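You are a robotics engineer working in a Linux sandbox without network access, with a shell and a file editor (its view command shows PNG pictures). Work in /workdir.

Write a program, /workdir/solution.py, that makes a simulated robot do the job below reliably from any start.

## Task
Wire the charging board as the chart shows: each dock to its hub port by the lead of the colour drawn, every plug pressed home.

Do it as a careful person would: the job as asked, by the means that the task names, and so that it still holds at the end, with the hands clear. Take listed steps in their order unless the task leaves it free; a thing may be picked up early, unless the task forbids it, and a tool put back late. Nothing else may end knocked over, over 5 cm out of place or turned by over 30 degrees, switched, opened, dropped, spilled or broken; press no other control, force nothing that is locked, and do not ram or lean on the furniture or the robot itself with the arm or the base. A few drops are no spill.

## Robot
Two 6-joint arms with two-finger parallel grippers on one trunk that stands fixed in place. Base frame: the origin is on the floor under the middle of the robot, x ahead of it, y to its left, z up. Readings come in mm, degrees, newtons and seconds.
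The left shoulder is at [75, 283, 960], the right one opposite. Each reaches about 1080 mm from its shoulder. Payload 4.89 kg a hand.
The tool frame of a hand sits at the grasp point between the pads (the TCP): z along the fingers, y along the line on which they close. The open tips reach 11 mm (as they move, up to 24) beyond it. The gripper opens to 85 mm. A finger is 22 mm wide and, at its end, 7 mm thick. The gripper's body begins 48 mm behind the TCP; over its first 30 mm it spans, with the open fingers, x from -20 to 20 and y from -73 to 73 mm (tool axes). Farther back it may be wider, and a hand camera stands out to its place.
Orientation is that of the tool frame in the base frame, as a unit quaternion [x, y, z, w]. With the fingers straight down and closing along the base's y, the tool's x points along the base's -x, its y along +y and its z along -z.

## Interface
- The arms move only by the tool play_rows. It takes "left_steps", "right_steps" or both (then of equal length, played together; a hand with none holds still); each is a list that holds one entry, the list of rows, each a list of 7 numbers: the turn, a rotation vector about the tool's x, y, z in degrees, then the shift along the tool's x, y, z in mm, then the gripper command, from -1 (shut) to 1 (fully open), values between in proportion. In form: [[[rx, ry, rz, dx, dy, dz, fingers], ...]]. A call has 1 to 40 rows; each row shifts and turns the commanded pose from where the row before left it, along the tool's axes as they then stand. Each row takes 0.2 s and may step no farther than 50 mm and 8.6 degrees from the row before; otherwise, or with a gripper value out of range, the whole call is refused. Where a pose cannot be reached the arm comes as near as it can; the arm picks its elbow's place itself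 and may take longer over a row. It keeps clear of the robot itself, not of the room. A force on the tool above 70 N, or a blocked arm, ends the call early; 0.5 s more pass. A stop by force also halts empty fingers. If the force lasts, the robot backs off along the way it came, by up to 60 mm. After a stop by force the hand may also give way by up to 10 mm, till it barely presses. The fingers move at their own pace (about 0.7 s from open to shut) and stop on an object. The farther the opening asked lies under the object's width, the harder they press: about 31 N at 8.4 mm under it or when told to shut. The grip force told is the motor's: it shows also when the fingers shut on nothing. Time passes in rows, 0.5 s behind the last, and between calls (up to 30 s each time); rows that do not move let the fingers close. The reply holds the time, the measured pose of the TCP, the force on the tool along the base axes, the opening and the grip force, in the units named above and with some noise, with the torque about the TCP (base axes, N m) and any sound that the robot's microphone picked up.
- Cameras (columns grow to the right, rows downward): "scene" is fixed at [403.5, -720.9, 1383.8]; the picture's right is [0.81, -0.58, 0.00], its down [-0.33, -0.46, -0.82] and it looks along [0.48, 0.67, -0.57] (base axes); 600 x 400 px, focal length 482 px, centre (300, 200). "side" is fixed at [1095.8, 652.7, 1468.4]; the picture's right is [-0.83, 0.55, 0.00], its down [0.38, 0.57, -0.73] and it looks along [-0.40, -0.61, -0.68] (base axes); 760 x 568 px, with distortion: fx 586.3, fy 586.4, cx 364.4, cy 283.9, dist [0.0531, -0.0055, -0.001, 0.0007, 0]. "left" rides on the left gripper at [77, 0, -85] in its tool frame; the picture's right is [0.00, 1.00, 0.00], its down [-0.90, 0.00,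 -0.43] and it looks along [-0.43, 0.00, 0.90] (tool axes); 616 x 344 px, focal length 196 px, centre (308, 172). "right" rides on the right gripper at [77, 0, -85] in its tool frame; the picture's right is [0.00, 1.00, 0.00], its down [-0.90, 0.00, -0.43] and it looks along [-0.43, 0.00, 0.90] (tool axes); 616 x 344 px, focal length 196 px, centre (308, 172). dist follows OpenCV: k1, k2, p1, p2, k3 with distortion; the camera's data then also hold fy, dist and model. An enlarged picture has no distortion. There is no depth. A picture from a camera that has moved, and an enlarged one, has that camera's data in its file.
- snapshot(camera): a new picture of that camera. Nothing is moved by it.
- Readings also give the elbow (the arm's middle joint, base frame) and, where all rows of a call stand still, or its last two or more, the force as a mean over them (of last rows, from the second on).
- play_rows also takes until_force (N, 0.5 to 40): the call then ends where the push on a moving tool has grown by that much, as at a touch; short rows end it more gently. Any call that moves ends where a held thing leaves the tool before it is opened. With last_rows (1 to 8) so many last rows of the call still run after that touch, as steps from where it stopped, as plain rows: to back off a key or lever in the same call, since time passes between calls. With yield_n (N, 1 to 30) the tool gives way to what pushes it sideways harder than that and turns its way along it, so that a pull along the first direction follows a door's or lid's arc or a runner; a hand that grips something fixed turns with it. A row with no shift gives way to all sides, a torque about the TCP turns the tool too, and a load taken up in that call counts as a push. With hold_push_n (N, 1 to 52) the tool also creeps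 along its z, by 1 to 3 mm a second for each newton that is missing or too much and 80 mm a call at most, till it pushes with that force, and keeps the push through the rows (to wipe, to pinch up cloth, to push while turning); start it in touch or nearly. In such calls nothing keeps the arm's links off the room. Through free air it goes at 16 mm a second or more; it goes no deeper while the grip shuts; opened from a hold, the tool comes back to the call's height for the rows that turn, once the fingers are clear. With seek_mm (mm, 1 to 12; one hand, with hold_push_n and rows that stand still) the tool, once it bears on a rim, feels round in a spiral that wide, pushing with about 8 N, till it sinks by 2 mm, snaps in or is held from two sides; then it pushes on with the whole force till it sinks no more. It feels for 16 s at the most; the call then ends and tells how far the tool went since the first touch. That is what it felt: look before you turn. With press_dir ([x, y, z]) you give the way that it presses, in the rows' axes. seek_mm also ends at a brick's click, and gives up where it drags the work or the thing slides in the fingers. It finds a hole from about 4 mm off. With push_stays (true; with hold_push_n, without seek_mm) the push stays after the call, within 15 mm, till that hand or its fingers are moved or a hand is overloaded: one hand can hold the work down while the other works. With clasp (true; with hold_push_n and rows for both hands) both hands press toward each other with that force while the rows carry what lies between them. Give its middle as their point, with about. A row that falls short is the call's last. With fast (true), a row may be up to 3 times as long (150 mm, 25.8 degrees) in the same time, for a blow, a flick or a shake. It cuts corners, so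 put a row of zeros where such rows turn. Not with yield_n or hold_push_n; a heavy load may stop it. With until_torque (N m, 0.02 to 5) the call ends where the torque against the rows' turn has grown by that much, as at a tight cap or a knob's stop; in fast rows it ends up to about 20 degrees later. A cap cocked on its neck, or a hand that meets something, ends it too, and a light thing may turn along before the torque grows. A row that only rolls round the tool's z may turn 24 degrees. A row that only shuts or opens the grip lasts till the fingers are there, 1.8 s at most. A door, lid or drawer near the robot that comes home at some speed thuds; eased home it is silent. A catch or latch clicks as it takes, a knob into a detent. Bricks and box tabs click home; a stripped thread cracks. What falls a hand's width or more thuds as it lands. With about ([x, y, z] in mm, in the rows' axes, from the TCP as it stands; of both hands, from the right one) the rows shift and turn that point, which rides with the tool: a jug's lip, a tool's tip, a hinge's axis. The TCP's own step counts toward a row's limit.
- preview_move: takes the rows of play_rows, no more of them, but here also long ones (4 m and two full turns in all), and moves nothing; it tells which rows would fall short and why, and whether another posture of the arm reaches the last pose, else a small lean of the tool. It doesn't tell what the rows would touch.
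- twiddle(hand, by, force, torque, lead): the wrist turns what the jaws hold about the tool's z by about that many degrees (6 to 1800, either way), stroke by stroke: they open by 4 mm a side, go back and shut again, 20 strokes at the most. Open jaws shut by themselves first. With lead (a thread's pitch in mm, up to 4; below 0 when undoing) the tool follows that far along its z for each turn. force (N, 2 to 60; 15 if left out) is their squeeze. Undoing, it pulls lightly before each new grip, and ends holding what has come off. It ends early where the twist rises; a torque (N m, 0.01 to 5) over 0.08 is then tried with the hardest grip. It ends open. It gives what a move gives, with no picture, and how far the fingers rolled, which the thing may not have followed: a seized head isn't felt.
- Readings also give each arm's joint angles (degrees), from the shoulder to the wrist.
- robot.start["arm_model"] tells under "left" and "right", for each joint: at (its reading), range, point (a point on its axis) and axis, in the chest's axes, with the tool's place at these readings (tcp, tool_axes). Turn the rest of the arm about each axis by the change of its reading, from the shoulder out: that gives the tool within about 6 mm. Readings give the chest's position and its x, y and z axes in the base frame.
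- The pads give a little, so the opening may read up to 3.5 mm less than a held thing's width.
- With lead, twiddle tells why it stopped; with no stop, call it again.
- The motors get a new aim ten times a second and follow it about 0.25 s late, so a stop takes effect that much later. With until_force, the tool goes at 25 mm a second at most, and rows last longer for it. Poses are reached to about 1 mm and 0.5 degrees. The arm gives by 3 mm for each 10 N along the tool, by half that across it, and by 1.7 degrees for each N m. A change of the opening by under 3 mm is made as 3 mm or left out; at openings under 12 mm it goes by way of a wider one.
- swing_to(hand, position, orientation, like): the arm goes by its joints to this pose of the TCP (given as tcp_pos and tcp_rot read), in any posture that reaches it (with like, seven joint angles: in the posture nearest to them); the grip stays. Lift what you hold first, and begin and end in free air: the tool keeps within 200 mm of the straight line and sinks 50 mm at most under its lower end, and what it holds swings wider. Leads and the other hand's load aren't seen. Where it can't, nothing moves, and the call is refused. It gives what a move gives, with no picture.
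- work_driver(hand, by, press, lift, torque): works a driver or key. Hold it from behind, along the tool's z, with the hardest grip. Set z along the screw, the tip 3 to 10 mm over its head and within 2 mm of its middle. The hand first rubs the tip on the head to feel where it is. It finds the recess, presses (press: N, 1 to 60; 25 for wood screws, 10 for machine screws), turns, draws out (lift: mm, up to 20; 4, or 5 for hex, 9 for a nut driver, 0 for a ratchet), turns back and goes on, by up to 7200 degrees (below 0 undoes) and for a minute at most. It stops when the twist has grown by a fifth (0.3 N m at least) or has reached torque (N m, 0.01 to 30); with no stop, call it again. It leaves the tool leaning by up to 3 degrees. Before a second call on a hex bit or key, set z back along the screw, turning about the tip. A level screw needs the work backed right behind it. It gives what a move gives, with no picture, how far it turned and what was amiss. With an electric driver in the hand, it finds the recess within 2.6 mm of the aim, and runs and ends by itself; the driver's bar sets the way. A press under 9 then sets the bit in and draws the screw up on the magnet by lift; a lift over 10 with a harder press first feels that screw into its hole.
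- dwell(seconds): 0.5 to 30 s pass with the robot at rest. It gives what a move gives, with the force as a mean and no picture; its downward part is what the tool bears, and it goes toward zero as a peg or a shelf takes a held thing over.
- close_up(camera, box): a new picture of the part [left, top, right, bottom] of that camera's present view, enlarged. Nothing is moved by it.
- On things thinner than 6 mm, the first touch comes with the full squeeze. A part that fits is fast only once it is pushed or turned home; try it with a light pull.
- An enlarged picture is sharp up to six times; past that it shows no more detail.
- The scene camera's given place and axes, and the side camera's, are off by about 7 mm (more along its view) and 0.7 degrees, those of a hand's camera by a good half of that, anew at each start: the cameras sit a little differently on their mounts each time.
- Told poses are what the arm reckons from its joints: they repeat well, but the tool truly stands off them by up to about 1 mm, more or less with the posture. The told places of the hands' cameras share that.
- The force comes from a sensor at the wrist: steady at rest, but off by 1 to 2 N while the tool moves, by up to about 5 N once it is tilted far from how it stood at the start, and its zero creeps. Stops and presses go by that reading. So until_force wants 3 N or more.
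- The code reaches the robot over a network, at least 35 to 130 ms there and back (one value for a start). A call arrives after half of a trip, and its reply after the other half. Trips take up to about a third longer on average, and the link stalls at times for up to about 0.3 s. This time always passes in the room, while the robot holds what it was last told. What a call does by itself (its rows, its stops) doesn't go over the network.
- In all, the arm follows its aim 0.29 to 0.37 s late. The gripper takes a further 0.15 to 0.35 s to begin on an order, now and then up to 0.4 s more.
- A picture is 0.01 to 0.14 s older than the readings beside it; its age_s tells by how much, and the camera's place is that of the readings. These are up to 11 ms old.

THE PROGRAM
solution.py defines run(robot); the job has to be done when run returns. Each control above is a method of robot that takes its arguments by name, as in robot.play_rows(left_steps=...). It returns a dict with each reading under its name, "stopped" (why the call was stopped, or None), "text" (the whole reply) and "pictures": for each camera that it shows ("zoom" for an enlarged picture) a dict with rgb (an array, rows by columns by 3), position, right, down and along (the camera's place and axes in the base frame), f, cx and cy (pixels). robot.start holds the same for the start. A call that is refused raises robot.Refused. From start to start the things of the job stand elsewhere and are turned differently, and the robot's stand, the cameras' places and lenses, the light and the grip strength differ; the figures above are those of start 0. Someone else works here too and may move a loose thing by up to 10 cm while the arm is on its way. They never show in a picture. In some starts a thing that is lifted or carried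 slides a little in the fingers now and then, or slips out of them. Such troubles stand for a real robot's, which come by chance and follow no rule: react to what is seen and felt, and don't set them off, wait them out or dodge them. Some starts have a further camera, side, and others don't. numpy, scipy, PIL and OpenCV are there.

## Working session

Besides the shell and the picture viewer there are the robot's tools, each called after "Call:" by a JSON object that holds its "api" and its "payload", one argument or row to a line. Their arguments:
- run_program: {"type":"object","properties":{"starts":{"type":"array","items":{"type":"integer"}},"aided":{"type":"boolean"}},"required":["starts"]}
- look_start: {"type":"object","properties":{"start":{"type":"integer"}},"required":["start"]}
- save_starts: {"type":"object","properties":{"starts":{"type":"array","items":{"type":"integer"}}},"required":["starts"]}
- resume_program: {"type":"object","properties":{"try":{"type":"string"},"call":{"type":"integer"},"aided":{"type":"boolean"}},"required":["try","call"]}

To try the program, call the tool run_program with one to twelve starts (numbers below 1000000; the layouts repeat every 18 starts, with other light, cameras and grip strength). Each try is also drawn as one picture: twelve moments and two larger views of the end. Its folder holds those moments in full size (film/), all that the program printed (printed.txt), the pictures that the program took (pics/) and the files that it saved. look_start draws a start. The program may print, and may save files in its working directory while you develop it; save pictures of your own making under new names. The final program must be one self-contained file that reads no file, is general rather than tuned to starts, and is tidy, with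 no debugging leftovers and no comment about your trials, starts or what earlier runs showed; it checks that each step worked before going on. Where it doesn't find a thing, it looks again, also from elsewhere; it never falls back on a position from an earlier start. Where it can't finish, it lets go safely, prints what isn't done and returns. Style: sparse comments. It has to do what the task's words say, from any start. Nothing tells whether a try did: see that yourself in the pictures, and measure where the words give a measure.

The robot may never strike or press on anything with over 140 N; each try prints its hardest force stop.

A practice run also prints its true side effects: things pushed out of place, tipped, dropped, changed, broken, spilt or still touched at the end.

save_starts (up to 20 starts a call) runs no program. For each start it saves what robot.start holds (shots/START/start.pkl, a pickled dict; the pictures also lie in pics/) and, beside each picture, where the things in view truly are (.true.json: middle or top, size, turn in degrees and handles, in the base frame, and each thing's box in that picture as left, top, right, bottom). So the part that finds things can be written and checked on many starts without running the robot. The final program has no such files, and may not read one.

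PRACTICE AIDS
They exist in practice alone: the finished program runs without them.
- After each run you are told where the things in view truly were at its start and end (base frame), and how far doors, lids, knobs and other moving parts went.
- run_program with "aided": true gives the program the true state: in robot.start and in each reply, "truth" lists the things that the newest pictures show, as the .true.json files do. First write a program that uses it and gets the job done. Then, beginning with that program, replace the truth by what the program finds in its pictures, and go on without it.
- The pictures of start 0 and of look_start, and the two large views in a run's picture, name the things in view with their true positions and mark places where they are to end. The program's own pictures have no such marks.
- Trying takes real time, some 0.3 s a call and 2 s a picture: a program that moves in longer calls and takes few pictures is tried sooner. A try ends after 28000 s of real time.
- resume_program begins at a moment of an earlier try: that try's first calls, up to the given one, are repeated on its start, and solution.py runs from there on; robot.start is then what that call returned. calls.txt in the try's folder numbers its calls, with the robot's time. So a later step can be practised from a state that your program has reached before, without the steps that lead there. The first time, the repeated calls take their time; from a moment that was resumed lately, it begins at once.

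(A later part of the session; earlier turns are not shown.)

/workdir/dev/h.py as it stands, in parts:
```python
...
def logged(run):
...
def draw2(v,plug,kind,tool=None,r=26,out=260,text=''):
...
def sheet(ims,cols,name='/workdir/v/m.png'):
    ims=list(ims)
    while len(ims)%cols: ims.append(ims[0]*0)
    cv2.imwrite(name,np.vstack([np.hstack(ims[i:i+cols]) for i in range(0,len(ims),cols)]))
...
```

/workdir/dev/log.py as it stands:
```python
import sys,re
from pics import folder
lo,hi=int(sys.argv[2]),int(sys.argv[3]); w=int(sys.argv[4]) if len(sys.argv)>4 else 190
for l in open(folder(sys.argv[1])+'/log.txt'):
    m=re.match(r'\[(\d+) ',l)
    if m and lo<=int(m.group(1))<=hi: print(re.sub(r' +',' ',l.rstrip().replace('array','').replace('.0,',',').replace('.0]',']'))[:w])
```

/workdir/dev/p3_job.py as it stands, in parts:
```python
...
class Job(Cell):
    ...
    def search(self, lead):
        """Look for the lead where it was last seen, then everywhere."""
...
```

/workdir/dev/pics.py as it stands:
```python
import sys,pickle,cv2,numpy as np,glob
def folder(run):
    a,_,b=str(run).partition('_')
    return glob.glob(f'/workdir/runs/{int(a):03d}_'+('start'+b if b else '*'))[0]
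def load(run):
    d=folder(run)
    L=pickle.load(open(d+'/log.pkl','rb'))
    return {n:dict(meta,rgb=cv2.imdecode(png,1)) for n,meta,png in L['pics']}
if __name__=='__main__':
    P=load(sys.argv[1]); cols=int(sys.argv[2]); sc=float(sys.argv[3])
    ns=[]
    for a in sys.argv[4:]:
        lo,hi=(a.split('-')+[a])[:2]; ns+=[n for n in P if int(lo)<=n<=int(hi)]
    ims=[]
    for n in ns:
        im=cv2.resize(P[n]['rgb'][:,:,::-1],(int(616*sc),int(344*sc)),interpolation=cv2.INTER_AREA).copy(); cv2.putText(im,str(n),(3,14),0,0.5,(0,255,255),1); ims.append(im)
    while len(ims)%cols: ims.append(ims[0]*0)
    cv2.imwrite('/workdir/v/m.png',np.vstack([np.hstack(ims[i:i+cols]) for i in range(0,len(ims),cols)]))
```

Call:
{"api": "run_program", "payload": {
  "starts": [396,451,456,457,458,459,460,462,463,465,466,467]
}}

```text
start 396: the program ran to its end; ended at 663 s after 278 calls; force stops 0; side effects: none; picture: runs/050_start396/film.png
truly, at the start (base frame, mm): red lead middle [642.0, -300.0, 742.0]; red plug middle [667.0, -205.0, 744.0], turned -27.0 degrees; red plug middle [704.0, -225.0, 744.0], turned -27.0 degrees; green lead middle [716.0, 262.0, 742.0]; green plug middle [666.0, 178.0, 744.0], turned 162.0 degrees; green plug middle [706.0, 165.0, 745.0], turned 162.0 degrees; blue lead middle [949.0, -366.0, 742.0]; blue plug middle [918.0, -273.0, 744.0], turned 6.0 degrees; blue plug middle [960.0, -270.0, 744.0], turned 6.0 degrees; orange lead middle [941.0, 329.0, 742.0]; orange plug middle [948.0, 231.0, 744.0], turned -163.0 degrees; orange plug middle [989.0, 243.0, 745.0], turned -163.0 degrees; purple lead middle [851.0, 318.0, 742.0]; purple plug middle [791.0, 241.0, 744.0], turned 155.0 degrees; purple plug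 middle [829.0, 224.0, 744.0], turned 155.0 degrees
truly, at the end (base frame, mm): red lead middle [806.0, 79.0, 834.0]; red plug middle [764.0, 32.0, 796.0], turned 90.0 degrees; red plug middle [865.0, 150.0, 796.0], turned 89.0 degrees; green lead middle [831.0, 125.0, 827.0]; green plug middle [764.0, 74.0, 796.0], turned 90.0 degrees; green plug middle [865.0, 70.0, 796.0], turned -90.0 degrees; blue lead middle [848.0, -94.0, 835.0]; blue plug middle [764.0, -94.0, 796.0], turned 90.0 degrees; blue plug middle [865.0, -10.0, 796.0], turned -90.0 degrees; orange lead middle [836.0, -14.0, 821.0]; orange plug middle [764.0, -10.0, 796.0], turned 90.0 degrees; orange plug middle [865.0, -90.0, 796.0], turned 0.0 degrees; purple lead middle [807.0, -99.0, 835.0]; purple plug middle [764.0, -52.0, 796.0], turned 90.0 degrees; purple plug middle [865.0, -170.0, 796.0], turned 90.0 degrees
[203 510s] == regrip left red
all leads are home
[278 663s] END pics 89 cpu 45

start 451: the program ran to its end; ended at 638 s after 275 calls; force stops 1, the hardest at 70 N; side effects: none; picture: runs/050_start451/film.png
truly, at the start (base frame, mm): red lead middle [560.0, -244.0, 742.0]; red plug middle [540.0, -149.0, 744.0], turned -1.0 degrees; red plug middle [582.0, -150.0, 744.0], turned -1.0 degrees; green lead middle [533.0, 316.0, 743.0]; green plug middle [568.0, 225.0, 744.0], turned -144.0 degrees; green plug middle [602.0, 250.0, 745.0], turned -144.0 degrees; blue lead middle [795.0, -277.0, 742.0]; blue plug middle [810.0, -181.0, 744.0], turned -22.0 degrees; blue plug middle [849.0, -197.0, 744.0], turned -22.0 degrees; orange lead middle [828.0, 443.0, 742.0]; orange plug middle [804.0, 348.0, 744.0], turned 178.0 degrees; orange plug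 middle [846.0, 347.0, 745.0], turned 178.0 degrees; purple lead middle [578.0, 400.0, 742.0]; purple plug middle [555.0, 305.0, 744.0], turned 179.0 degrees; purple plug middle [597.0, 305.0, 744.0], turned 179.0 degrees
truly, at the end (base frame, mm): red lead middle [700.0, 212.0, 844.0]; red plug middle [664.0, 132.0, 796.0], turned 90.0 degrees; red plug middle [765.0, 250.0, 796.0], turned 90.0 degrees; green lead middle [715.0, 206.0, 843.0]; green plug middle [664.0, 174.0, 796.0], turned -90.0 degrees; green plug middle [765.0, 170.0, 796.0], turned 0.0 degrees; blue lead middle [748.0, 6.0, 833.0]; blue plug middle [664.0, 6.0, 796.0], turned 89.0 degrees; blue plug middle [765.0, 90.0, 796.0], turned -90.0 degrees; orange lead middle [736.0, 85.0, 821.0]; orange plug middle [664.0, 90.0, 796.0], turned 90.0 degrees; orange plug middle [765.0, 10.0, 796.0], turned -1.0 degrees; purple lead middle [707.0, 1.0, 835.0]; purple plug middle [664.0, 48.0, 796.0], turned 91.0 degrees; purple plug middle [765.0, -70.0, 796.0], turned 90.0 degrees
[106 255s]    STOP stopped in row 8 (right hand): the force on the tool passed its limit at 70 N (the readings are from after the 
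all leads are home
[275 638s] END pics 88 cpu 38

start 456: the program ran to its end; ended at 676 s after 280 calls; force stops 0; side effects: none; picture: runs/050_start456/film.png
truly, at the start (base frame, mm): red lead middle [659.0, -455.0, 742.0]; red plug middle [650.0, -357.0, 744.0], turned -8.0 degrees; red plug middle [692.0, -363.0, 744.0], turned -8.0 degrees; green lead middle [584.0, 321.0, 742.0]; green plug middle [594.0, 223.0, 744.0], turned -162.0 degrees; green plug middle [634.0, 236.0, 745.0], turned -162.0 degrees; blue lead middle [786.0, -430.0, 742.0]; blue plug middle [781.0, -333.0, 744.0], turned -10.0 degrees; blue plug middle [822.0, -340.0, 744.0], turned -10.0 degrees; orange lead middle [955.0, 265.0, 742.0]; orange plug middle [897.0, 187.0, 744.0], turned 156.0 degrees; orange plug middle [935.0, 169.0, 745.0], turned 156.0 degrees; purple lead middle [831.0, 267.0, 742.0]; purple plug middle [808.0, 172.0, 744.0], turned 179.0 degrees; purple plug middle [850.0, 171.0, 744.0], turned 179.0 degrees
truly, at the end (base frame, mm): red lead middle [749.0, 32.0, 826.0]; red plug middle [714.0, -18.0, 796.0], turned 90.0 degrees; red plug middle [815.0, 100.0, 796.0], turned 90.0 degrees; green lead middle [765.0, 36.0, 879.0]; green plug middle [714.0, 24.0, 796.0], turned -89.0 degrees; green plug middle [815.0, 20.0, 796.0], turned -1.0 degrees; blue lead middle [798.0, -144.0, 834.0]; blue plug middle [714.0, -144.0, 796.0], turned 90.0 degrees; blue plug middle [815.0, -60.0, 796.0], turned -90.0 degrees; orange lead middle [786.0, -65.0, 823.0]; orange plug middle [714.0, -60.0, 796.0], turned 90.0 degrees; orange plug middle [815.0, -140.0, 796.0], turned 0.0 degrees; purple lead middle [754.0, -151.0, 834.0]; purple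 plug middle [714.0, -102.0, 796.0], turned 90.0 degrees; purple plug middle [815.0, -220.0, 796.0], turned 92.0 degrees
[164 396s] == regrip right green
all leads are home
[280 676s] END pics 89 cpu 40

start 457: the program ran to its end; ended at 668 s after 285 calls; force stops 0; side effects: none; picture: runs/050_start457/film.png
truly, at the start (base frame, mm): red lead middle [581.0, -422.0, 742.0]; red plug middle [598.0, -326.0, 744.0], turned -23.0 degrees; red plug middle [637.0, -342.0, 744.0], turned -23.0 degrees; green lead middle [542.0, 251.0, 742.0]; green plug middle [554.0, 154.0, 744.0], turned -161.0 degrees; green plug middle [593.0, 167.0, 745.0], turned -161.0 degrees; blue lead middle [911.0, -392.0, 742.0]; blue plug middle [846.0, -320.0, 744.0], turned 29.0 degrees; blue plug middle [883.0, -299.0, 744.0], turned 29.0 degrees; orange lead middle [854.0, 270.0, 742.0]; orange plug middle [841.0, 173.0, 744.0], turned -176.0 degrees; orange plug middle [883.0, 176.0, 745.0], turned -176.0 degrees; purple lead middle [665.0, 272.0, 742.0]; purple plug middle [678.0, 176.0, 744.0], turned -160.0 degrees; purple plug middle [717.0, 191.0, 744.0], turned -160.0 degrees
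truly, at the end (base frame, mm): red lead middle [700.0, 31.0, 826.0]; red plug middle [664.0, -18.0, 796.0], turned 90.0 degrees; red plug middle [765.0, 100.0, 796.0], turned 90.0 degrees; green lead middle [716.0, 29.0, 880.0]; green plug middle [665.0, 24.0, 796.0], turned -90.0 degrees; green plug middle [765.0, 20.0, 796.0], turned 0.0 degrees; blue lead middle [731.0, -132.0, 824.0]; blue plug middle [664.0, -144.0, 796.0], turned -89.0 degrees; blue plug middle [765.0, -60.0, 796.0], turned 90.0 degrees; orange lead middle [736.0, -63.0, 834.0]; orange plug middle [664.0, -60.0, 796.0], turned 90.0 degrees; orange plug middle [765.0, -140.0, 796.0], turned -1.0 degrees; purple lead middle [706.0, -150.0, 834.0]; purple plug middle [664.0, -102.0, 796.0], turned 89.0 degrees; purple plug middle [765.0, -220.0, 796.0], turned 89.0 degrees
[53 134s] == regrip right blue
[109 266s] == regrip right orange
all leads are home
[285 668s] END pics 90 cpu 38

start 458: the program ran to its end; ended at 667 s after 283 calls; force stops 0; side effects: none; picture: runs/050_start458/film.png
truly, at the start (base frame, mm): red lead middle [679.0, -324.0, 742.0]; red plug middle [659.0, -227.0, 744.0], turned 0.0 degrees; red plug middle [701.0, -231.0, 744.0], turned -1.0 degrees; green lead middle [612.0, 347.0, 742.0]; green plug middle [566.0, 260.0, 744.0], turned 164.0 degrees; green plug middle [606.0, 248.0, 745.0], turned 164.0 degrees; blue lead middle [757.0, -371.0, 742.0]; blue plug middle [762.0, -273.0, 744.0], turned -13.0 degrees; blue plug middle [797.0, -285.0, 744.0], turned -15.0 degrees; orange lead middle [816.0, 405.0, 743.0]; orange plug middle [843.0, 307.0, 744.0], turned -158.0 degrees; orange plug middle [860.0, 326.0, 745.0], turned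 -165.0 degrees; purple lead middle [769.0, 409.0, 743.0]; purple plug middle [719.0, 332.0, 744.0], turned 169.0 degrees; purple plug middle [763.0, 306.0, 744.0], turned 166.0 degrees
truly, at the end (base frame, mm): red lead middle [706.0, 129.0, 834.0]; red plug middle [664.0, 82.0, 796.0], turned 90.0 degrees; red plug middle [765.0, 200.0, 796.0], turned 91.0 degrees; green lead middle [732.0, 173.0, 827.0]; green plug middle [664.0, 124.0, 796.0], turned 91.0 degrees; green plug middle [765.0, 120.0, 796.0], turned -90.0 degrees; blue lead middle [748.0, -44.0, 833.0]; blue plug middle [664.0, -44.0, 796.0], turned 90.0 degrees; blue plug middle [765.0, 40.0, 796.0], turned -90.0 degrees; orange lead middle [728.0, 28.0, 833.0]; orange plug middle [663.0, 40.0, 796.0], turned -90.0 degrees; orange plug middle [765.0, -40.0, 796.0], turned 91.0 degrees; purple lead middle [707.0, -49.0, 835.0]; purple plug middle [664.0, -2.0, 796.0], turned 90.0 degrees; purple plug middle [765.0, -120.0, 796.0], turned 90.0 degrees
[207 512s] == regrip left red
all leads are home
[283 667s] END pics 89 cpu 38

start 459: the program ran to its end; ended at 1122 s after 495 calls; force stops 0; side effects: none; picture: runs/050_start459/film.png
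truly, at the start (base frame, mm): red lead middle [556.0, -484.0, 742.0]; red plug middle [504.0, -402.0, 744.0], turned 19.0 degrees; red plug middle [544.0, -388.0, 744.0], turned 19.0 degrees; green lead middle [503.0, 135.0, 746.0]; green plug middle [456.0, 50.0, 744.0], turned 160.0 degrees; green plug middle [496.0, 36.0, 745.0], turned 160.0 degrees; blue lead middle [672.0, -449.0, 742.0]; blue plug middle [683.0, -352.0, 744.0], turned -19.0 degrees; blue plug middle [722.0, -367.0, 744.0], turned -19.0 degrees; orange lead middle [793.0, 169.0, 742.0]; orange plug middle [794.0, 71.0, 744.0], turned -167.0 degrees; orange plug middle [835.0, 80.0, 745.0], turned -167.0 degrees; purple lead middle [525.0, 225.0, 742.0]; purple plug middle [532.0, 128.0, 744.0], turned -163.0 degrees; purple plug middle [572.0, 141.0, 744.0], turned -163.0 degrees
truly, at the end (base frame, mm): red lead middle [607.0, -20.0, 835.0]; red plug middle [564.0, -68.0, 796.0], turned 90.0 degrees; red plug middle [665.0, 50.0, 797.0], turned 90.0 degrees; green lead middle [630.0, 20.0, 827.0]; green plug middle [564.0, -26.0, 796.0], turned 90.0 degrees; green plug middle [665.0, -30.0, 796.0], turned -90.0 degrees; blue lead middle [647.0, -194.0, 824.0]; blue plug middle [564.0, -194.0, 796.0], turned 90.0 degrees; blue plug middle [665.0, -110.0, 796.0], turned -90.0 degrees; orange lead middle [610.0, -147.0, 844.0]; orange plug middle [563.0, -110.0, 796.0], turned -91.0 degrees; orange plug middle [665.0, -190.0, 796.0], turned -92.0 degrees; purple lead middle [605.0, -199.0, 828.0]; purple plug middle [564.0, -152.0, 796.0], turned 90.0 degrees; purple plug middle [665.0, -270.0, 796.0], turned 90.0 degrees
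[128 319s] !! setback the orange plug needs a new grip
[128 319s] == unplug  orange
[134 329s]    ~ heard: pop
[135 329s] == let_hang right orange
[150 386s] == let_hang left orange
[150 386s] !! setback no free way for the arms
[150 386s] == let_hang left orange
[150 386s] !! setback no free way for the arms
[150 386s] == let_hang left orange
[150 386s] !! setback no free way for the arms
[150 386s] == let_hang left orange
[150 386s] !! setback no free way for the arms
[150 386s] == let_hang left orange
[150 386s] !! setback no free way for the arms
[150 386s] == let_hang right orange
[152 399s] == lay_down left orange
[309 758s] !! setback the orange plug is not where it was
[312 762s] == stir  orange
[340 817s] == let_hang right orange
[347 836s] !! setback the loose orange plug hangs the wrong way round
[358 859s] == let_hang right orange
[360 862s] == lay_down left orange
[360 862s] !! setback no free way for the arms
[381 904s] !! setback a plug has left the fingers
[384 909s] == stir  orange
[387 912s]    ~ heard: thud
[392 919s] !! setback the fingers have missed the orange cord
[406 939s] == stir  orange
[423 967s] !! setback the fingers have closed to 19.3 mm, not on the orange plug
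[425 969s] == stir  orange
[431 977s] == lay_down left orange
[467 1079s] == regrip left orange
all leads are home
[495 1121s] END pics 156 cpu 66

start 460: the program ran to its end; ended at 648 s after 272 calls; force stops 0; side effects: none; picture: runs/050_start460/film.png
truly, at the start (base frame, mm): red lead middle [483.0, -349.0, 742.0]; red plug middle [509.0, -255.0, 744.0], turned -28.0 degrees; red plug middle [546.0, -275.0, 744.0], turned -28.0 degrees; green lead middle [545.0, 370.0, 742.0]; green plug middle [493.0, 287.0, 744.0], turned 160.0 degrees; green plug middle [532.0, 273.0, 745.0], turned 160.0 degrees; blue lead middle [662.0, -381.0, 742.0]; blue plug middle [690.0, -287.0, 744.0], turned -30.0 degrees; blue plug middle [726.0, -308.0, 744.0], turned -30.0 degrees; orange lead middle [778.0, 319.0, 742.0]; orange plug middle [763.0, 222.0, 744.0], turned -177.0 degrees; orange plug middle [805.0, 224.0, 745.0], turned -177.0 degrees; purple lead middle [644.0, 333.0, 742.0]; purple plug middle [612.0, 241.0, 744.0], turned 174.0 degrees; purple plug middle [654.0, 236.0, 744.0], turned 174.0 degrees
truly, at the end (base frame, mm): red lead middle [649.0, 82.0, 827.0]; red plug middle [614.0, 32.0, 796.0], turned 90.0 degrees; red plug middle [715.0, 150.0, 796.0], turned 90.0 degrees; green lead middle [664.0, 91.0, 876.0]; green plug middle [614.0, 74.0, 796.0], turned -91.0 degrees; green plug middle [715.0, 70.0, 796.0], turned 0.0 degrees; blue lead middle [698.0, -94.0, 835.0]; blue plug middle [614.0, -94.0, 796.0], turned 90.0 degrees; blue plug middle [715.0, -10.0, 796.0], turned -90.0 degrees; orange lead middle [686.0, -15.0, 821.0]; orange plug middle [614.0, -10.0, 796.0], turned 90.0 degrees; orange plug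 middle [715.0, -90.0, 796.0], turned 1.0 degrees; purple lead middle [656.0, -99.0, 835.0]; purple plug middle [614.0, -53.0, 796.0], turned 90.0 degrees; purple plug middle [715.0, -170.0, 796.0], turned 90.0 degrees
all leads are home
[272 647s] END pics 88 cpu 38

start 462: the program ran to its end; ended at 946 s after 392 calls; force stops 0; side effects: none; picture: runs/050_start462/film.png
truly, at the start (base frame, mm): red lead middle [487.0, -443.0, 742.0]; red plug middle [515.0, -350.0, 744.0], turned -29.0 degrees; red plug middle [552.0, -370.0, 744.0], turned -29.0 degrees; green lead middle [509.0, 231.0, 742.0]; green plug middle [511.0, 133.0, 744.0], turned -167.0 degrees; green plug middle [552.0, 142.0, 745.0], turned -167.0 degrees; blue lead middle [875.0, -443.0, 742.0]; blue plug middle [803.0, -378.0, 744.0], turned 35.0 degrees; blue plug middle [837.0, -354.0, 744.0], turned 35.0 degrees; orange lead middle [726.0, 285.0, 742.0]; orange plug middle [729.0, 187.0, 744.0], turned -166.0 degrees; orange plug middle [770.0, 198.0, 745.0], turned -166.0 degrees; purple lead middle [650.0, 288.0, 742.0]; purple plug middle [638.0, 192.0, 744.0], turned -175.0 degrees; purple plug middle [680.0, 196.0, 744.0], turned -175.0 degrees
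truly, at the end (base frame, mm): red lead middle [650.0, -19.0, 827.0]; red plug middle [614.0, -68.0, 796.0], turned 90.0 degrees; red plug middle [715.0, 50.0, 796.0], turned 90.0 degrees; green lead middle [664.0, -5.0, 873.0]; green plug middle [615.0, -26.0, 796.0], turned -91.0 degrees; green plug middle [715.0, -30.0, 796.0], turned 0.0 degrees; blue lead middle [685.0, -166.0, 845.0]; blue plug middle [614.0, -194.0, 796.0], turned -90.0 degrees; blue plug middle [715.0, -110.0, 796.0], turned 90.0 degrees; orange lead middle [684.0, -117.0, 822.0]; orange plug middle [614.0, -110.0, 796.0], turned 90.0 degrees; orange plug middle [715.0, -190.0, 796.0], turned -1.0 degrees; purple lead middle [654.0, -200.0, 834.0]; purple plug middle [614.0, -152.0, 796.0], turned 90.0 degrees; purple plug middle [715.0, -270.0, 796.0], turned 90.0 degrees
[79 183s] !! setback the blue plug needs a new grip
[79 183s] == unplug  blue
[85 193s]    ~ heard: pop
[86 193s] == let_hang left blue
[98 240s] !! setback the blue plug is not where it was
[107 262s]    ~ left hand out of reach, approached as far as the arm can: row 10 (row 10: the arm would meet the other arm; short 
[110 266s]    ~ left hand out of reach, approached as far as the arm can: row 1 (row 1: the arm would meet the other arm; short by
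[110 266s] !! setback the arm was stopped
[121 293s] == let_hang right blue
[136 342s] == let_hang left blue
[374 918s] == press_again  green
all leads are home
[392 946s] END pics 123 cpu 46

start 463: the program ran to its end; ended at 626 s after 272 calls; force stops 0; side effects: none; picture: runs/050_start463/film.png
truly, at the start (base frame, mm): red lead middle [601.0, -284.0, 742.0]; red plug middle [555.0, -199.0, 744.0], turned 16.0 degrees; red plug middle [595.0, -187.0, 744.0], turned 16.0 degrees; green lead middle [599.0, 447.0, 742.0]; green plug middle [605.0, 349.0, 744.0], turned -164.0 degrees; green plug middle [646.0, 360.0, 746.0], turned -164.0 degrees; blue lead middle [694.0, -294.0, 742.0]; blue plug middle [687.0, -197.0, 744.0], turned -9.0 degrees; blue plug middle [729.0, -204.0, 744.0], turned -9.0 degrees; orange lead middle [832.0, 437.0, 742.0]; orange plug middle [781.0, 353.0, 744.0], turned 161.0 degrees; orange plug middle [821.0, 340.0, 745.0], turned 161.0 degrees; purple lead middle [656.0, 338.0, 743.0]; purple plug middle [605.0, 267.0, 744.0], turned -147.0 degrees; purple plug middle [640.0, 290.0, 744.0], turned -147.0 degrees
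truly, at the end (base frame, mm): red lead middle [699.0, 132.0, 827.0]; red plug middle [664.0, 82.0, 796.0], turned 89.0 degrees; red plug middle [765.0, 200.0, 796.0], turned 90.0 degrees; green lead middle [713.0, 140.0, 877.0]; green plug middle [664.0, 124.0, 796.0], turned -91.0 degrees; green plug middle [765.0, 120.0, 796.0], turned 0.0 degrees; blue lead middle [748.0, -44.0, 833.0]; blue plug middle [664.0, -44.0, 796.0], turned 90.0 degrees; blue plug middle [765.0, 40.0, 796.0], turned -91.0 degrees; orange lead middle [737.0, 35.0, 821.0]; orange plug middle [664.0, 40.0, 796.0], turned 90.0 degrees; orange plug middle [765.0, -41.0, 796.0], turned 0.0 degrees; purple lead middle [735.0, -45.0, 849.0]; purple plug middle [664.0, -2.0, 796.0], turned 91.0 degrees; purple plug middle [765.0, -120.0, 796.0], turned -90.0 degrees
all leads are home
[272 626s] END pics 88 cpu 39

start 465: the program ran to its end; ended at 647 s after 274 calls; force stops 0; side effects: none; picture: runs/050_start465/film.png
truly, at the start (base frame, mm): red lead middle [617.0, -270.0, 742.0]; red plug middle [557.0, -193.0, 744.0], turned 26.0 degrees; red plug middle [595.0, -175.0, 744.0], turned 26.0 degrees; green lead middle [515.0, 293.0, 742.0]; green plug middle [551.0, 202.0, 744.0], turned -146.0 degrees; green plug middle [586.0, 225.0, 745.0], turned -146.0 degrees; blue lead middle [648.0, -352.0, 743.0]; blue plug middle [673.0, -258.0, 745.0], turned -29.0 degrees; blue plug middle [710.0, -279.0, 744.0], turned -24.0 degrees; orange lead middle [928.0, 256.0, 742.0]; orange plug middle [889.0, 166.0, 744.0], turned 169.0 degrees; orange plug middle [930.0, 158.0, 745.0], turned 169.0 degrees; purple lead middle [698.0, 402.0, 742.0]; purple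 plug middle [696.0, 304.0, 744.0], turned -169.0 degrees; purple plug middle [737.0, 313.0, 744.0], turned -169.0 degrees
truly, at the end (base frame, mm): red lead middle [700.0, 81.0, 826.0]; red plug middle [664.0, 32.0, 796.0], turned 90.0 degrees; red plug middle [765.0, 150.0, 796.0], turned 90.0 degrees; green lead middle [715.0, 83.0, 879.0]; green plug middle [664.0, 74.0, 796.0], turned -90.0 degrees; green plug middle [765.0, 70.0, 796.0], turned 0.0 degrees; blue lead middle [747.0, -93.0, 822.0]; blue plug middle [664.0, -94.0, 796.0], turned 90.0 degrees; blue plug middle [765.0, -10.0, 796.0], turned -90.0 degrees; orange lead middle [734.0, -20.0, 849.0]; orange plug middle [664.0, -10.0, 796.0], turned -90.0 degrees; orange plug middle [765.0, -90.0, 796.0], turned 0.0 degrees; purple lead middle [707.0, -99.0, 833.0]; purple plug middle [664.0, -52.0, 796.0], turned 90.0 degrees; purple plug middle [765.0, -170.0, 796.0], turned 89.0 degrees
all leads are home
[274 646s] END pics 88 cpu 40

start 466: the program ran to its end; ended at 643 s after 284 calls; force stops 0; side effects: none; picture: runs/050_start466/film.png
truly, at the start (base frame, mm): red lead middle [615.0, -393.0, 742.0]; red plug middle [618.0, -295.0, 744.0], turned -14.0 degrees; red plug middle [658.0, -306.0, 744.0], turned -14.0 degrees; green lead middle [623.0, 334.0, 742.0]; green plug middle [584.0, 252.0, 744.0], turned 152.0 degrees; green plug middle [621.0, 232.0, 745.0], turned 152.0 degrees; blue lead middle [900.0, -328.0, 742.0]; blue plug middle [848.0, -246.0, 744.0], turned 20.0 degrees; blue plug middle [888.0, -232.0, 744.0], turned 20.0 degrees; orange lead middle [881.0, 319.0, 742.0]; orange plug middle [827.0, 237.0, 744.0], turned 159.0 degrees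; orange plug middle [866.0, 222.0, 745.0], turned 159.0 degrees; purple lead middle [675.0, 374.0, 742.0]; purple plug middle [661.0, 278.0, 744.0], turned -176.0 degrees; purple plug middle [703.0, 281.0, 744.0], turned -176.0 degrees
truly, at the end (base frame, mm): red lead middle [720.0, 79.0, 811.0]; red plug middle [664.0, 32.0, 796.0], turned 90.0 degrees; red plug middle [765.0, 150.0, 796.0], turned 90.0 degrees; green lead middle [718.0, 24.0, 854.0]; green plug middle [664.0, 74.0, 796.0], turned -90.0 degrees; green plug middle [765.0, 70.0, 796.0], turned 0.0 degrees; blue lead middle [732.0, -83.0, 825.0]; blue plug middle [664.0, -94.0, 796.0], turned -89.0 degrees; blue plug middle [765.0, -10.0, 796.0], turned 90.0 degrees; orange lead middle [736.0, -17.0, 825.0]; orange plug middle [664.0, -10.0, 796.0], turned 90.0 degrees; orange plug middle [765.0, -90.0, 796.0], turned -1.0 degrees; purple lead middle [706.0, -100.0, 835.0]; purple plug middle [664.0, -52.0, 796.0], turned 90.0 degrees; purple plug middle [765.0, -170.0, 796.0], turned 90.0 degrees
[66 162s] == regrip left blue
all leads are home
[284 643s] END pics 92 cpu 40

start 467: the program ran to its end; ended at 650 s after 273 calls; force stops 0; side effects: none; picture: runs/050_start467/film.png
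truly, at the start (base frame, mm): red lead middle [582.0, -394.0, 742.0]; red plug middle [542.0, -305.0, 744.0], turned 11.0 degrees; red plug middle [584.0, -297.0, 744.0], turned 11.0 degrees; green lead middle [463.0, 305.0, 742.0]; green plug middle [460.0, 207.0, 744.0], turned -169.0 degrees; green plug middle [501.0, 215.0, 745.0], turned -169.0 degrees; blue lead middle [710.0, -382.0, 742.0]; blue plug middle [657.0, -300.0, 744.0], turned 20.0 degrees; blue plug middle [696.0, -286.0, 744.0], turned 20.0 degrees; orange lead middle [855.0, 242.0, 742.0]; orange plug middle [797.0, 163.0, 744.0], turned 156.0 degrees; orange plug middle [835.0, 146.0, 745.0], turned 156.0 degrees; purple lead middle [619.0, 386.0, 742.0]; purple plug middle [623.0, 289.0, 744.0], turned -165.0 degrees; purple plug middle [663.0, 300.0, 744.0], turned -166.0 degrees
truly, at the end (base frame, mm): red lead middle [600.0, 82.0, 827.0]; red plug middle [564.0, 32.0, 796.0], turned 90.0 degrees; red plug middle [665.0, 150.0, 796.0], turned 90.0 degrees; green lead middle [615.0, 84.0, 879.0]; green plug middle [565.0, 74.0, 796.0], turned -90.0 degrees; green plug middle [665.0, 70.0, 796.0], turned 0.0 degrees; blue lead middle [648.0, -94.0, 835.0]; blue plug middle [564.0, -94.0, 796.0], turned 90.0 degrees; blue plug middle [665.0, -10.0, 796.0], turned -90.0 degrees; orange lead middle [636.0, -15.0, 823.0]; orange plug middle [564.0, -10.0, 796.0], turned 90.0 degrees; orange plug middle [665.0, -90.0, 796.0], turned 0.0 degrees; purple lead middle [608.0, -100.0, 837.0]; purple plug middle [564.0, -52.0, 796.0], turned 90.0 degrees; purple plug middle [665.0, -170.0, 796.0], turned 90.0 degrees
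all leads are home
[273 650s] END pics 88 cpu 37
```

```bash
cd /workdir; python dev/log.py 50_451 94 112 230 | grep -v -E "options|find_plugs"; grep -E "^ *(10[2-8])\b" runs/050_start451/calls.txt | cut -c1-200
```

```text
[95 216s] shut 10.9
[96 216s] fit 1 orange 11 moved [-0.02 0.21 -0.73 -0.01 -0.01 0.12] score 0.92 cov 0.97
[96 216s] right open 10.9 23.9 grip [ 3.7 -0.21 19.75] slant 34.8 over -4.3 fit 11
[96 216s] == plug_in right orange
[97 231s] stance right cost 22 yaw 90 watch [10. 50. 0.]
[99 244s] socket [101. -80. 0.] off [-0.01 1.03 0. ] score 0.97
[100 244s] socket [101. -80. 0.] off [-0.36 0.06 0. ] score 0.96
[100 244s] fit 2 orange 11 moved [ 0.35 -0.02 0.04 -0.01 -1.26 -0.03] score 0.70 cov 1.00 [767.31 8.58 820.37] tilt 1.6 []
[100 244s] right open 10.9 24.3 grip [ 3.94 -0.2 20.02] slant 36.1 over -4.6 fit 11
[103 248s] push 11 True nudge [-0.35 0.39 -0. ] tool [765.2 1.3 818.8] err [ 2.47 -0.67 0. ] F [-0.6, -1.6, 0.9] tip [ 0.29 0.34 -5.41]
[104 251s] ~ heard: snap
[104 251s] push 22 True nudge 0 tool [765.1 1.4 814.5] err [ 2.37 -0.57 0. ] F [-1.8, -1.1, 3.3] tip [ 0.25 0.51 -9.7 ]
[105 252s] push 24 True nudge 0 tool [765.2 1.3 813.8] err [ 2.47 -0.67 0. ] F [-1.2, -0.1, 4.2] tip [ 0.3 0.69 -10.33]
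[106 255s] STOP stopped in row 8 (right hand): the force on the tool passed its limit at 70 N (the readings are from after the stop); the commanded pose is now the measured one
[106 255s] push 28 True nudge 0 tool [765.2 0.9 810.2] err [ 2.47 -1.07 0. ] F [-1.7, -1.4, 4.6] tip [ 0.31 0.31 -13.93]
[108 258s] == plug_in left orange
[108 258s] stance left cost 8 yaw 0 watch [68. 50. -0.]
[110 262s] socket [0. 0. 0.] off [0.11 0.07 0. ] score 0.94
[111 262s] socket [0. 0. 0.] off [-0.1 -0.6 0. ] score 0.85
[111 262s] fit 2 orange 17 moved [ 0.69 -1.41 -1.32 -0. 2.6 0.28] score 0.77 cov 1.00 [667.48 92.33 818.08] tilt 2.9 []
[111 262s] left open 16.8 23.8 grip [-5.75 0.54 26.71] slant 32.3 over -5.3 fit 11
102 246.2 s play_rows
103 248.4 s play_rows
104 250.6 s play_rows
105 252.5 s play_rows
106 254.7 s play_rows
107 256.1 s play_rows
108 258.4 s play_rows
```

```bash
cd /workdir && python dev/log.py 50_459 72 152 190 | grep -v -E "options|socket"
```

```text
[76 181s] find_plugs [(17, ([793.33, 70.05, 744.76]), 12, ([ 0.01, -0.07]), 0.86, 1.0), (11, ([834.59, 79.22, 744.48]), 13, ([-0.01, 0.05]), 0.88, 1.0)] []
[76 181s] pick dock cost 33.9 slant 35 open 22.9 width 11 roll -0.00 tool [103.28 -54.35 0. ]
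[78 187s] fit 1 orange 11 moved [-0.05 -0.41 -0. 0.01 0.01 -0.75] score 0.94 cov 1.00
[80 190s] push 4 True nudge [-2.19 -2.45 0. ] tool [829.9 96.3 763.3] err [1.71 2.44 0. ] F [0.2, 1.4, 1.2]
[81 192s] shut 11.2
[82 192s] fit 1 orange 11 moved [-0.22 -0.92 -0. -0. 0.03 0.1 ] score 0.97 cov 1.00
[82 192s] left open 11.2 32.4 grip [-4.49 0.92 24.85] slant 35.1 over -3.8 fit 11
[84 199s] hoisted [122.79 191.85 375.75] [ 75.33 -109.7 0.19]
[84 199s] == take_hanging left orange
[89 215s] find_plugs [(17, ([578.43, -4.8 , 985.85]), -159, ([-1. , 0.04]), 0.76, 0.9)] []
[92 221s] fit 1 orange 17 moved [ 0.02 -0.64 0.29 2.03 0.27 -1.12] score 0.97 cov 1.00
[92 221s] fit 1 orange 17 moved [ 0.02 -0.56 0.26 4.89 0.27 -0.9 ] score 0.98 cov 1.00
[94 224s] shut 17.1
[95 224s] fit 1 orange 17 moved [-0.01 -0.17 -0.74 0. 0.06 0.02] score 0.80 cov 1.00
[95 224s] right open 17.1 32.5 grip [ 0.52 0.17 17.12] slant 34.3 over -0.4 fit 10
[95 224s] == plug_in left orange
[96 238s] stance left cost 84 yaw 0 watch [80. 50. -0.]
[99 256s] fit 2 orange 11 moved [ 0.29 1.81 0.42 0. -1.68 -0.21] score 0.86 cov 0.98 [ 666.97 -190.91 817.57] tilt 1.7 []
[99 256s] left open 10.9 32.4 grip [-3.98 -0.89 24.85] slant 36.8 over -3.7 fit 11
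[102 261s] push 11 True nudge [-0.33 -0.19 0. ] tool [ 646.4 -190.5 817. ] err [2.19 1.97 0. ] F [1.6, 1.2, 0.5] tip [ 0.09 0.18 -5.13]
[103 263s] ~ heard: snap
[103 263s] push 22 True nudge 0 tool [ 646.5 -190.7 812.2] err [2.29 1.77 0. ] F [1.4, 1, 1.7] tip [ 0.26 -0. -9.89]
[104 265s] push 24 True nudge 0 tool [ 646.5 -190.9 812.1] err [2.29 1.57 0. ] F [2.1, 1.2, 1.8] tip [ 0.36 -0.01 -9.95]
[106 268s] == plug_in right orange
[106 268s] stance right cost 14 yaw 0 watch [-68. 50. 0.]
[109 274s] fit 2 orange 17 moved [-0.53 -0.29 4.21 0. 12.99 0.04] score 0.64 cov 1.00 [ 562.08 -110.73 818.01] tilt 13.2 []
[109 274s] right open 16.8 33.1 grip [ 3.69 0.46 14.31] slant 21.3 over -0.3 fit 10
[112 278s] push 11 True nudge [-0.1 -0.3 0. ] tool [ 561.9 -109.4 820.3] err [0. 0. 0.] F [1.1, 0.3, 2.4] tip [0.32 0.5 0.13]
[112 278s] == seek right orange
[113 289s] felt stopped in row 2 (right hand): it sank and bears again, or is held from two sides; the commanded pose is now the measured one
[113 289s] sought 3 tip [ 3.15 -0.12 -1.39]
[116 290s] fit 2 orange 17 moved [-0.03 -0.22 0.17 0. 1.87 0.04] score 0.46 cov 1.00 [ 563.3 -109.52 818.65] tilt 1.9 []
[116 290s] right open 16.8 33.1 grip [ 3.84 0.68 14.22] slant 19.5 over -0.4 fit 10
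[119 294s] push 11 True nudge [-0.27 -0.14 0. ] tool [ 562.8 -111. 820.5] err [ 0.44 -0.17 0. ] F [1.2, -0.3, 2.3] tip [ 0.29 -0.67 0.3 ]
[119 294s] == seek right orange
[120 302s] felt stopped in row 2 (right hand): it sank and bears again, or is held from two sides; the commanded pose is now the measured one
[120 302s] sought 4 tip [ 4.03 0. -1.7 ]
[123 303s] fit 2 orange 17 moved [-0.08 -0.04 0.17 0.01 1.51 -0.03] score 0.57 cov 1.00 [ 563.39 -109.85 819.49] tilt 1.3 []
[123 303s] right open 16.8 32.6 grip [ 3.97 0.72 14.1 ] slant 18.0 over -0.4 fit 10
[126 307s] push 11 True nudge [-0.44 -0.07 0. ] tool [ 564. -110. 820.3] err [0.94 0.16 0. ] F [1.3, -0.1, 2.3] tip [0.93 0.3 0.16]
[126 307s] == seek right orange
[127 318s] felt stopped in row 2 (right hand): it sank and bears again, or is held from two sides; the commanded pose is now the measured one
[127 318s] sought 5 tip [ 4.1 0.04 -1.43]
[128 319s] !! setback the orange plug needs a new grip
[128 319s] == unplug orange
[128 319s] stance left cost 79 yaw 0 watch [80. 50. -0.]
[130 325s] fit 1 orange 11 moved [-0.17 0.02 -0.01 -0.23 -0.04 0.15] score 0.96 cov 1.00
[130 325s] proud orange [101. -80. 0.] [0.17 0.15]
[132 328s] shut 11.2
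[133 328s] fit 1 orange 11 moved [-0.24 0.78 -0.36 -0. 0.41 0.05] score 0.81 cov 0.95
[133 328s] left open 11.2 32.9 grip [ 6.23 -0.78 18.11] slant 34.8 over -4.4 fit 11
[134 329s] ~ heard: pop
[135 329s] fit 1 orange 11 moved [ 0.18 0.46 -0.09 -0.01 0.24 0.1 ] score 0.91 cov 1.00
[135 329s] left open 11.2 32.4 grip [ 6.26 -1.24 18.31] slant 34.5 over -4.6 fit 11
[135 329s] == let_hang right orange
[139 364s] == take_hanging left orange
[144 377s] find_plugs [(11, ([583.76, -2.7 , 997.49]), -47, ([-0.85, -0.43]), 0.61, 0.97)] []
[147 382s] fit 1 orange 11 moved [ 0.03 -1.01 2.01 1.23 -0.1 -0.55] score 0.55 cov 0.89
[147 382s] fit 1 orange 11 moved [ 0.03 -0.83 1.99 5.26 -0.04 -0.21] score 0.58 cov 0.89
[149 386s] shut 8.7
[150 386s] fit 1 orange 10 moved [ 0.02 -0.54 0.27 0. 0.05 0.04] score 0.69 cov 0.90
[150 386s] right open 8.7 32.8 grip [ 4.54 0.54 18.25] slant 35.0 over -3.6 fit 11
[150 386s] == let_hang left orange
[150 386s] !! setback no free way for the arms
[150 386s] == let_hang left orange
[150 386s] !! setback no free way for the arms
[150 386s] == let_hang left orange
[150 386s] !! setback no free way for the arms
[150 386s] == let_hang left orange
[150 386s] !! setback no free way for the arms
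[150 386s] == let_hang left orange
[150 386s] !! setback no free way for the arms
[150 386s] == let_hang right orange
[152 399s] == lay_down left orange
```

```bash
cd /workdir && python dev/log.py 50_462 36 140 190 | grep -v -E "options|socket|felt"; cat > dev/t85.py <<'E'
import glob,re,numpy as np,collections
S=collections.defaultdict(list)
for f in sorted(glob.glob('/workdir/runs/0[45][079]_start*/log.txt')):
    if '040_' in f or '049_start396' in f: continue
    seq=[];kind=None
    for l in open(f):
        m=re.search(r'fit 2 (\w+) (\d+)',l)
        if m: kind=int(m.group(2))
        m=re.search(r'push (22|24|28) .* tip \[(.*?)\]',l)
        if m: seq.append(-float(m.group(2).split()[2]))
        elif '==' in l and seq:
            S[kind].append((seq,f[14:26])); seq=[]
for k,v in S.items():
    a=np.array([s[:2] for s,_ in v if len(s)>1])
    print(k,len(v),'first',np.percentile(a[:,0],[0,5,50,95,100]),'gain',np.percentile(a[:,1]-a[:,0],[50,95,100]).round(2))
    print('   ',[(s,f) for s,f in v if len(s)>2])
E
python dev/t85.py
```

```text
[40 99s] find_plugs [(17, ([624.21, 4.52, 986.41]), 160, ([-1. , 0.05]), 0.72, 0.81)] []
[43 104s] fit 1 blue 17 moved [ 0.04 -1.87 1.61 -2.75 0.01 0.92] score 0.95 cov 1.00
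[43 104s] fit 1 blue 17 moved [ 0.04 -1.94 1.56 -5.17 0.03 0.75] score 0.96 cov 1.00
[45 107s] shut 17.2
[46 107s] fit 1 blue 17 moved [-0.01 -1.01 -0.93 0.01 0.12 -0.04] score 0.84 cov 1.00
[46 107s] left open 17.2 38.4 grip [ 3.56 1.01 19.3 ] slant 34.8 over -3.9 fit 11
[46 107s] == plug_in right blue
[47 121s] stance right cost 0 yaw 0 watch [-80. 50. 0.]
[50 132s] fit 2 blue 13 moved [ 0.58 0.91 -1.24 0. -2.03 -0.07] score 0.82 cov 0.90 [ 716.95 -112.14 815.92] tilt 2.1 []
[50 132s] right open 12.7 38.6 grip [-2. -1.12 27.8 ] slant 44.2 over -4.7 fit 11
[53 136s] push 11 True nudge [-0.34 -0.09 0. ] tool [ 694.7 -110.7 816.6] err [0.41 1.01 0. ] F [0.5, -1.3, -0.7] tip [ 0.26 0.02 -4.22]
[54 138s] ~ heard: snap
[54 138s] push 22 True nudge 0 tool [ 694.6 -110.8 812.9] err [0.31 0.91 0. ] F [0.4, -1.8, 0.2] tip [ 0.55 -0.1 -7.69]
[55 140s] push 24 True nudge 0 tool [ 694.6 -110.7 812.9] err [0.31 1.01 0. ] F [0.3, -2, 0.8] tip [ 0.64 0. -7.64]
[57 144s] == plug_in left blue
[57 144s] stance left cost 0 yaw 0 watch [68. 50. -0.]
[60 149s] fit 2 blue 17 moved [ 0.51 0.35 -1.24 0.01 5.81 -0.16] score 0.84 cov 1.00 [ 615.13 -194.39 819.41] tilt 5.8 []
[60 149s] left open 17.2 38.9 grip [ 2.84 0.66 20.42] slant 29.0 over -4.9 fit 11
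[63 153s] push 11 True nudge [-0.25 -0.08 -0. ] tool [ 608.5 -193.9 822.5] err [-0.7 -0.33 0. ] F [1.4, -0.4, 1.1] tip [ 1.19 0.2 -2.11]
[63 153s] == seek left blue
[64 158s] sought 3 tip [ 0.98 0.65 -1.8 ]
[67 160s] fit 2 blue 17 moved [-0.06 0.28 -0.59 0.02 -0.34 -0.07] score 0.77 cov 1.00 [ 615.6 -193.45 819.22] tilt 0.4 []
[67 160s] left open 17.2 38.9 grip [ 2.29 0.38 20.65] slant 29.4 over -4.8 fit 11
[70 164s] push 11 True nudge [ 0.17 -0.02 0. ] tool [ 607.8 -194.2 822.3] err [1.49 0.02 0. ] F [0.9, 0.5, 1.2] tip [ 1.47 -0.26 -2.14]
[70 164s] == seek left blue
[71 170s] sought 4 tip [ 1.22 0.38 -2.19]
[74 171s] fit 2 blue 17 moved [-0.36 -0.14 0.14 0.02 -0.54 0.08] score 0.84 cov 1.00 [ 614.78 -192.92 819.43] tilt 0.6 []
[74 171s] left open 17.2 38.3 grip [ 2.24 0.52 20.27] slant 29.9 over -4.4 fit 11
[77 176s] push 11 True nudge [0.14 0.44 0. ] tool [ 607.1 -193.9 822.3] err [0.37 0.08 0. ] F [2.1, 0.1, 1.4] tip [ 0.83 0.07 -1.7 ]
[77 176s] == seek left blue
[78 182s] sought 5 tip [ 0.74 0.37 -2.2 ]
[79 183s] !! setback the blue plug needs a new grip
[79 183s] == unplug blue
[79 183s] stance right cost 0 yaw 0 watch [-80. 50. 0.]
[81 189s] fit 1 blue 13 moved [ 0.38 -0.21 -0.02 0.19 -0.12 0.32] score 0.98 cov 1.00
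[81 189s] proud blue [101. 0. 0.] [-0.38 0.32]
[83 192s] shut 12.7
[84 192s] fit 1 blue 13 moved [ 0.12 0.72 0.05 -0. 0.03 0.01] score 0.90 cov 1.00
[84 192s] right open 12.7 39.1 grip [ 3.91 -0.72 20.02] slant 34.9 over -3.7 fit 11
[85 193s] ~ heard: pop
[86 193s] fit 1 blue 13 moved [ 0.15 0.25 -0.1 -0. 0.11 0.04] score 0.94 cov 0.99
[86 193s] right open 12.7 38.8 grip [ 3.92 -0.96 20.2 ] slant 34.8 over -3.8 fit 11
[86 193s] == let_hang left blue
[90 220s] == take_hanging right blue
[95 234s] find_plugs [(13, ([ 631.87, 5.6 , 1000.43]), -117, ([-0.85, 0.37]), 0.73, 0.9)] []
[98 240s] fit 1 blue 8 moved [-0.01 2.34 -0.52 -0.03 -0.02 -0.29] score 0.45 cov 1.00
[98 240s] fit 1 blue 8 moved [-0.01 2.06 -0.49 -3.9 -0.07 -0.2 ] score 0.43 cov 1.00
[98 240s] !! setback the blue plug is not where it was
[98 240s] == take_hanging right blue
[103 255s] find_plugs [(13, ([ 632.29, 5.74, 1000.68]), 63, ([-0.85, -0.37]), 0.75, 0.88)] []
[106 259s] fit 1 blue 13 moved [-0.02 -0.2 -1.74 -1.7 0.07 0.32] score 0.61 cov 1.00
[106 259s] fit 1 blue 13 moved [ -0.06 0.06 3.45 -64.02 3.11 -0.16] score 0.88 cov 1.00
[107 262s] ~ left hand out of reach, approached as far as the arm can: row 10 (row 10: the arm would meet the other arm; short by 3.0 mm and 6.0 degrees)
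[108 264s] shut 17.2
[110 266s] ~ left hand out of reach, approached as far as the arm can: row 1 (row 1: the arm would meet the other arm; short by 40.0 mm and 0.0 degrees)
[110 266s] !! setback the arm was stopped
[110 266s] == take_hanging right blue
[115 282s] find_plugs [(13, ([637.08, 9.25, 998.62]), -111, ([-0.86, 0.32]), 0.64, 0.89)] []
[118 288s] fit 1 blue 8 moved [-0. 2.54 -0.08 -0.07 0.01 -0.42] score 0.44 cov 1.00
[118 288s] fit 1 blue 8 moved [ 0. 0.21 0.84 -39.87 -0.22 1.14] score 0.49 cov 1.00
[120 293s] shut 9.1
[121 293s] fit 1 blue 8 moved [ 0.02 -1.27 1.02 0.01 -0.08 -0.04] score 0.95 cov 1.00
[121 293s] left open 9.1 38.5 grip [ 5.72 1.27 19.57] slant 35.2 over -4.3 fit 00
[121 293s] == let_hang right blue
[125 322s] == take_hanging left blue
[130 335s] find_plugs [(13, ([665.08, -10.85, 991.46]), -57, ([-0.97, -0.07]), 0.88, 0.85)] []
[133 339s] fit 1 blue 13 moved [ 0. -0.26 0.13 1.45 -0.16 -0.72] score 0.98 cov 1.00
[133 339s] fit 1 blue 13 moved [ 0.01 -0.18 0.1 2.28 0.01 -0.54] score 0.99 cov 1.00
[135 342s] shut 13.3
[136 342s] fit 1 blue 13 moved [-0.01 0.41 -0.66 -0. -0.1 0.12] score 0.94 cov 1.00
[136 342s] right open 13.3 39.0 grip [ 3.97 -0.41 20.21] slant 35.1 over -3.9 fit 11
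[136 342s] == let_hang left blue
[140 371s] == take_hanging right blue
13 38 first [ 6.79    6.874   7.34    8.0445 11.13  ] gain [0.04 1.37 2.51]
    [([7.57, 8.81, 11.26], '047_start372'), ([7.7, 8.43, 9.26], '047_start374'), ([8.24, 10.35, 10.27], '047_start377'), ([8.01, 10.52, 10.61], '049_start446'), ([7.33, 7.82, 10.11], '050_start451'), ([7.43, 8.1, 9.08], '050_start466')]
17 183 first [ 3.23  8.62  9.3   9.93 12.09] gain [0.1  1.12 4.27]
    [([9.72, 10.86, 11.61], '047_start366'), ([9.0, 9.59, 11.17], '047_start367'), ([8.92, 9.38, 10.19], '047_start369'), ([9.3, 9.77, 11.56], '047_start370'), ([8.95, 9.93, 11.16], '047_start373'), ([9.36, 9.82, 11.1], '047_start373'), ([10.06, 11.62, 13.6], '047_start374'), ([9.52, 9.98, 12.78], '047_start375'), ([9.4, 10.09, 12.29], '047_start377'), ([12.03, 13.01, 13.13], '047_start377'), ([9.5, 10.31, 10.39], '049_start398'), ([9.45, 10.83, 11.65], '049_start401'), ([9.36, 11.86, 12.9], '049_start404'), ([9.26, 9.82, 11.47], '049_start404'), ([9.58, 10.31, 11.84], '049_start407'), ([9.89, 10.29, 12.44], '049_start407'), ([10.08, 11.81, 13.31], '049_start410'), ([9.17, 9.9, 11.25], '049_start410'), ([10.02, 11.14, 12.29], '049_start410'), ([10.02, 11.42, 12.96], '049_start428'), ([9.4, 9.87, 13.33], '050_start451'), ([9.25, 12.38, 12.44], '050_start451'), ([9.55, 10.17, 14.39], '050_start457'), ([9.62, 10.4, 12.86], '050_start457'), ([9.05, 10.03, 10.43], '050_start458'), ([5.77, 9.88, 10.33], '050_start458'), ([9.87, 10.4, 13.37], '050_start458'), ([5.16, 9.43, 9.51], '050_start463'), ([9.67, 10.4, 12.69], '050_start465'), ([9.16, 9.69, 10.87], '050_start467')]
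11 68 first [ 8.02   8.754  9.28   9.869 10.11 ] gain [0.04 0.33 0.65]
    [([9.7, 10.33, 13.93], '050_start451'), ([8.02, 8.49, 8.48], '050_start457'), ([8.78, 9.43, 10.07], '050_start458')]
8 75 first [2.01  6.027 7.29  7.602 9.66 ] gain [0.03 0.13 0.31]
    []
10 6 first [ 9.37   9.385  9.685 10.015 10.11 ] gain [0.01 0.08 0.08]
    []
```

```bash
cd /workdir && cat > dev/t86.py <<'E'
exec(open('/workdir/dev/h.py').read())
ims=[]
for spec in sys.argv[1:]:
    run,ns=spec.split(':'); ns=[int(n) for n in ns.split(',')]
    for x in logged(run):
        if x['n'] in ns:
            for v in x['views']:
                ims.append(draw2(v,x['out'][0],x['kind'],x['tool'],r=30,out=330,text=f"{run} {x['n']} {x['out'][1]:.2f}"))
sheet(ims,4)
E
python dev/t86.py 50_462:60,74 50_459:109,116 50_460:60,111; grep -h "socket \[" runs/050_start462/log.txt | sed -n 3,8p;  grep -h "socket \[" runs/050_start459/log.txt | sed -n 7,12p
```

```text
[59 149s]   socket [  0. -84.   0.] off [ 0.22 -0.    0.  ] score 0.95
[60 149s]   socket [  0. -84.   0.] off [1.45 0.86 0.  ] score 0.91
[66 160s]   socket [  0. -84.   0.] off [0.3  0.14 0.  ] score 0.96
[67 160s]   socket [  0. -84.   0.] off [1.47 0.76 0.  ] score 0.92
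[73 171s]   socket [  0. -84.   0.] off [0.49 0.01 0.  ] score 0.96
[74 171s]   socket [  0. -84.   0.] off [1.4  0.79 0.  ] score 0.91
[108 274s]   socket [0. 0. 0.] off [ 0.17 -0.22  0.  ] score 0.91
[109 274s]   socket [0. 0. 0.] off [0.17 0.66 0.  ] score 0.91
[115 290s]   socket [0. 0. 0.] off [ 0.36 -0.01  0.  ] score 0.91
[116 290s]   socket [0. 0. 0.] off [0.19 0.56 0.  ] score 0.93
[122 303s]   socket [0. 0. 0.] off [-0.14 -0.21  0.  ] score 0.88
[123 303s]   socket [0. 0. 0.] off [0.15 0.64 0.  ] score 0.94
```

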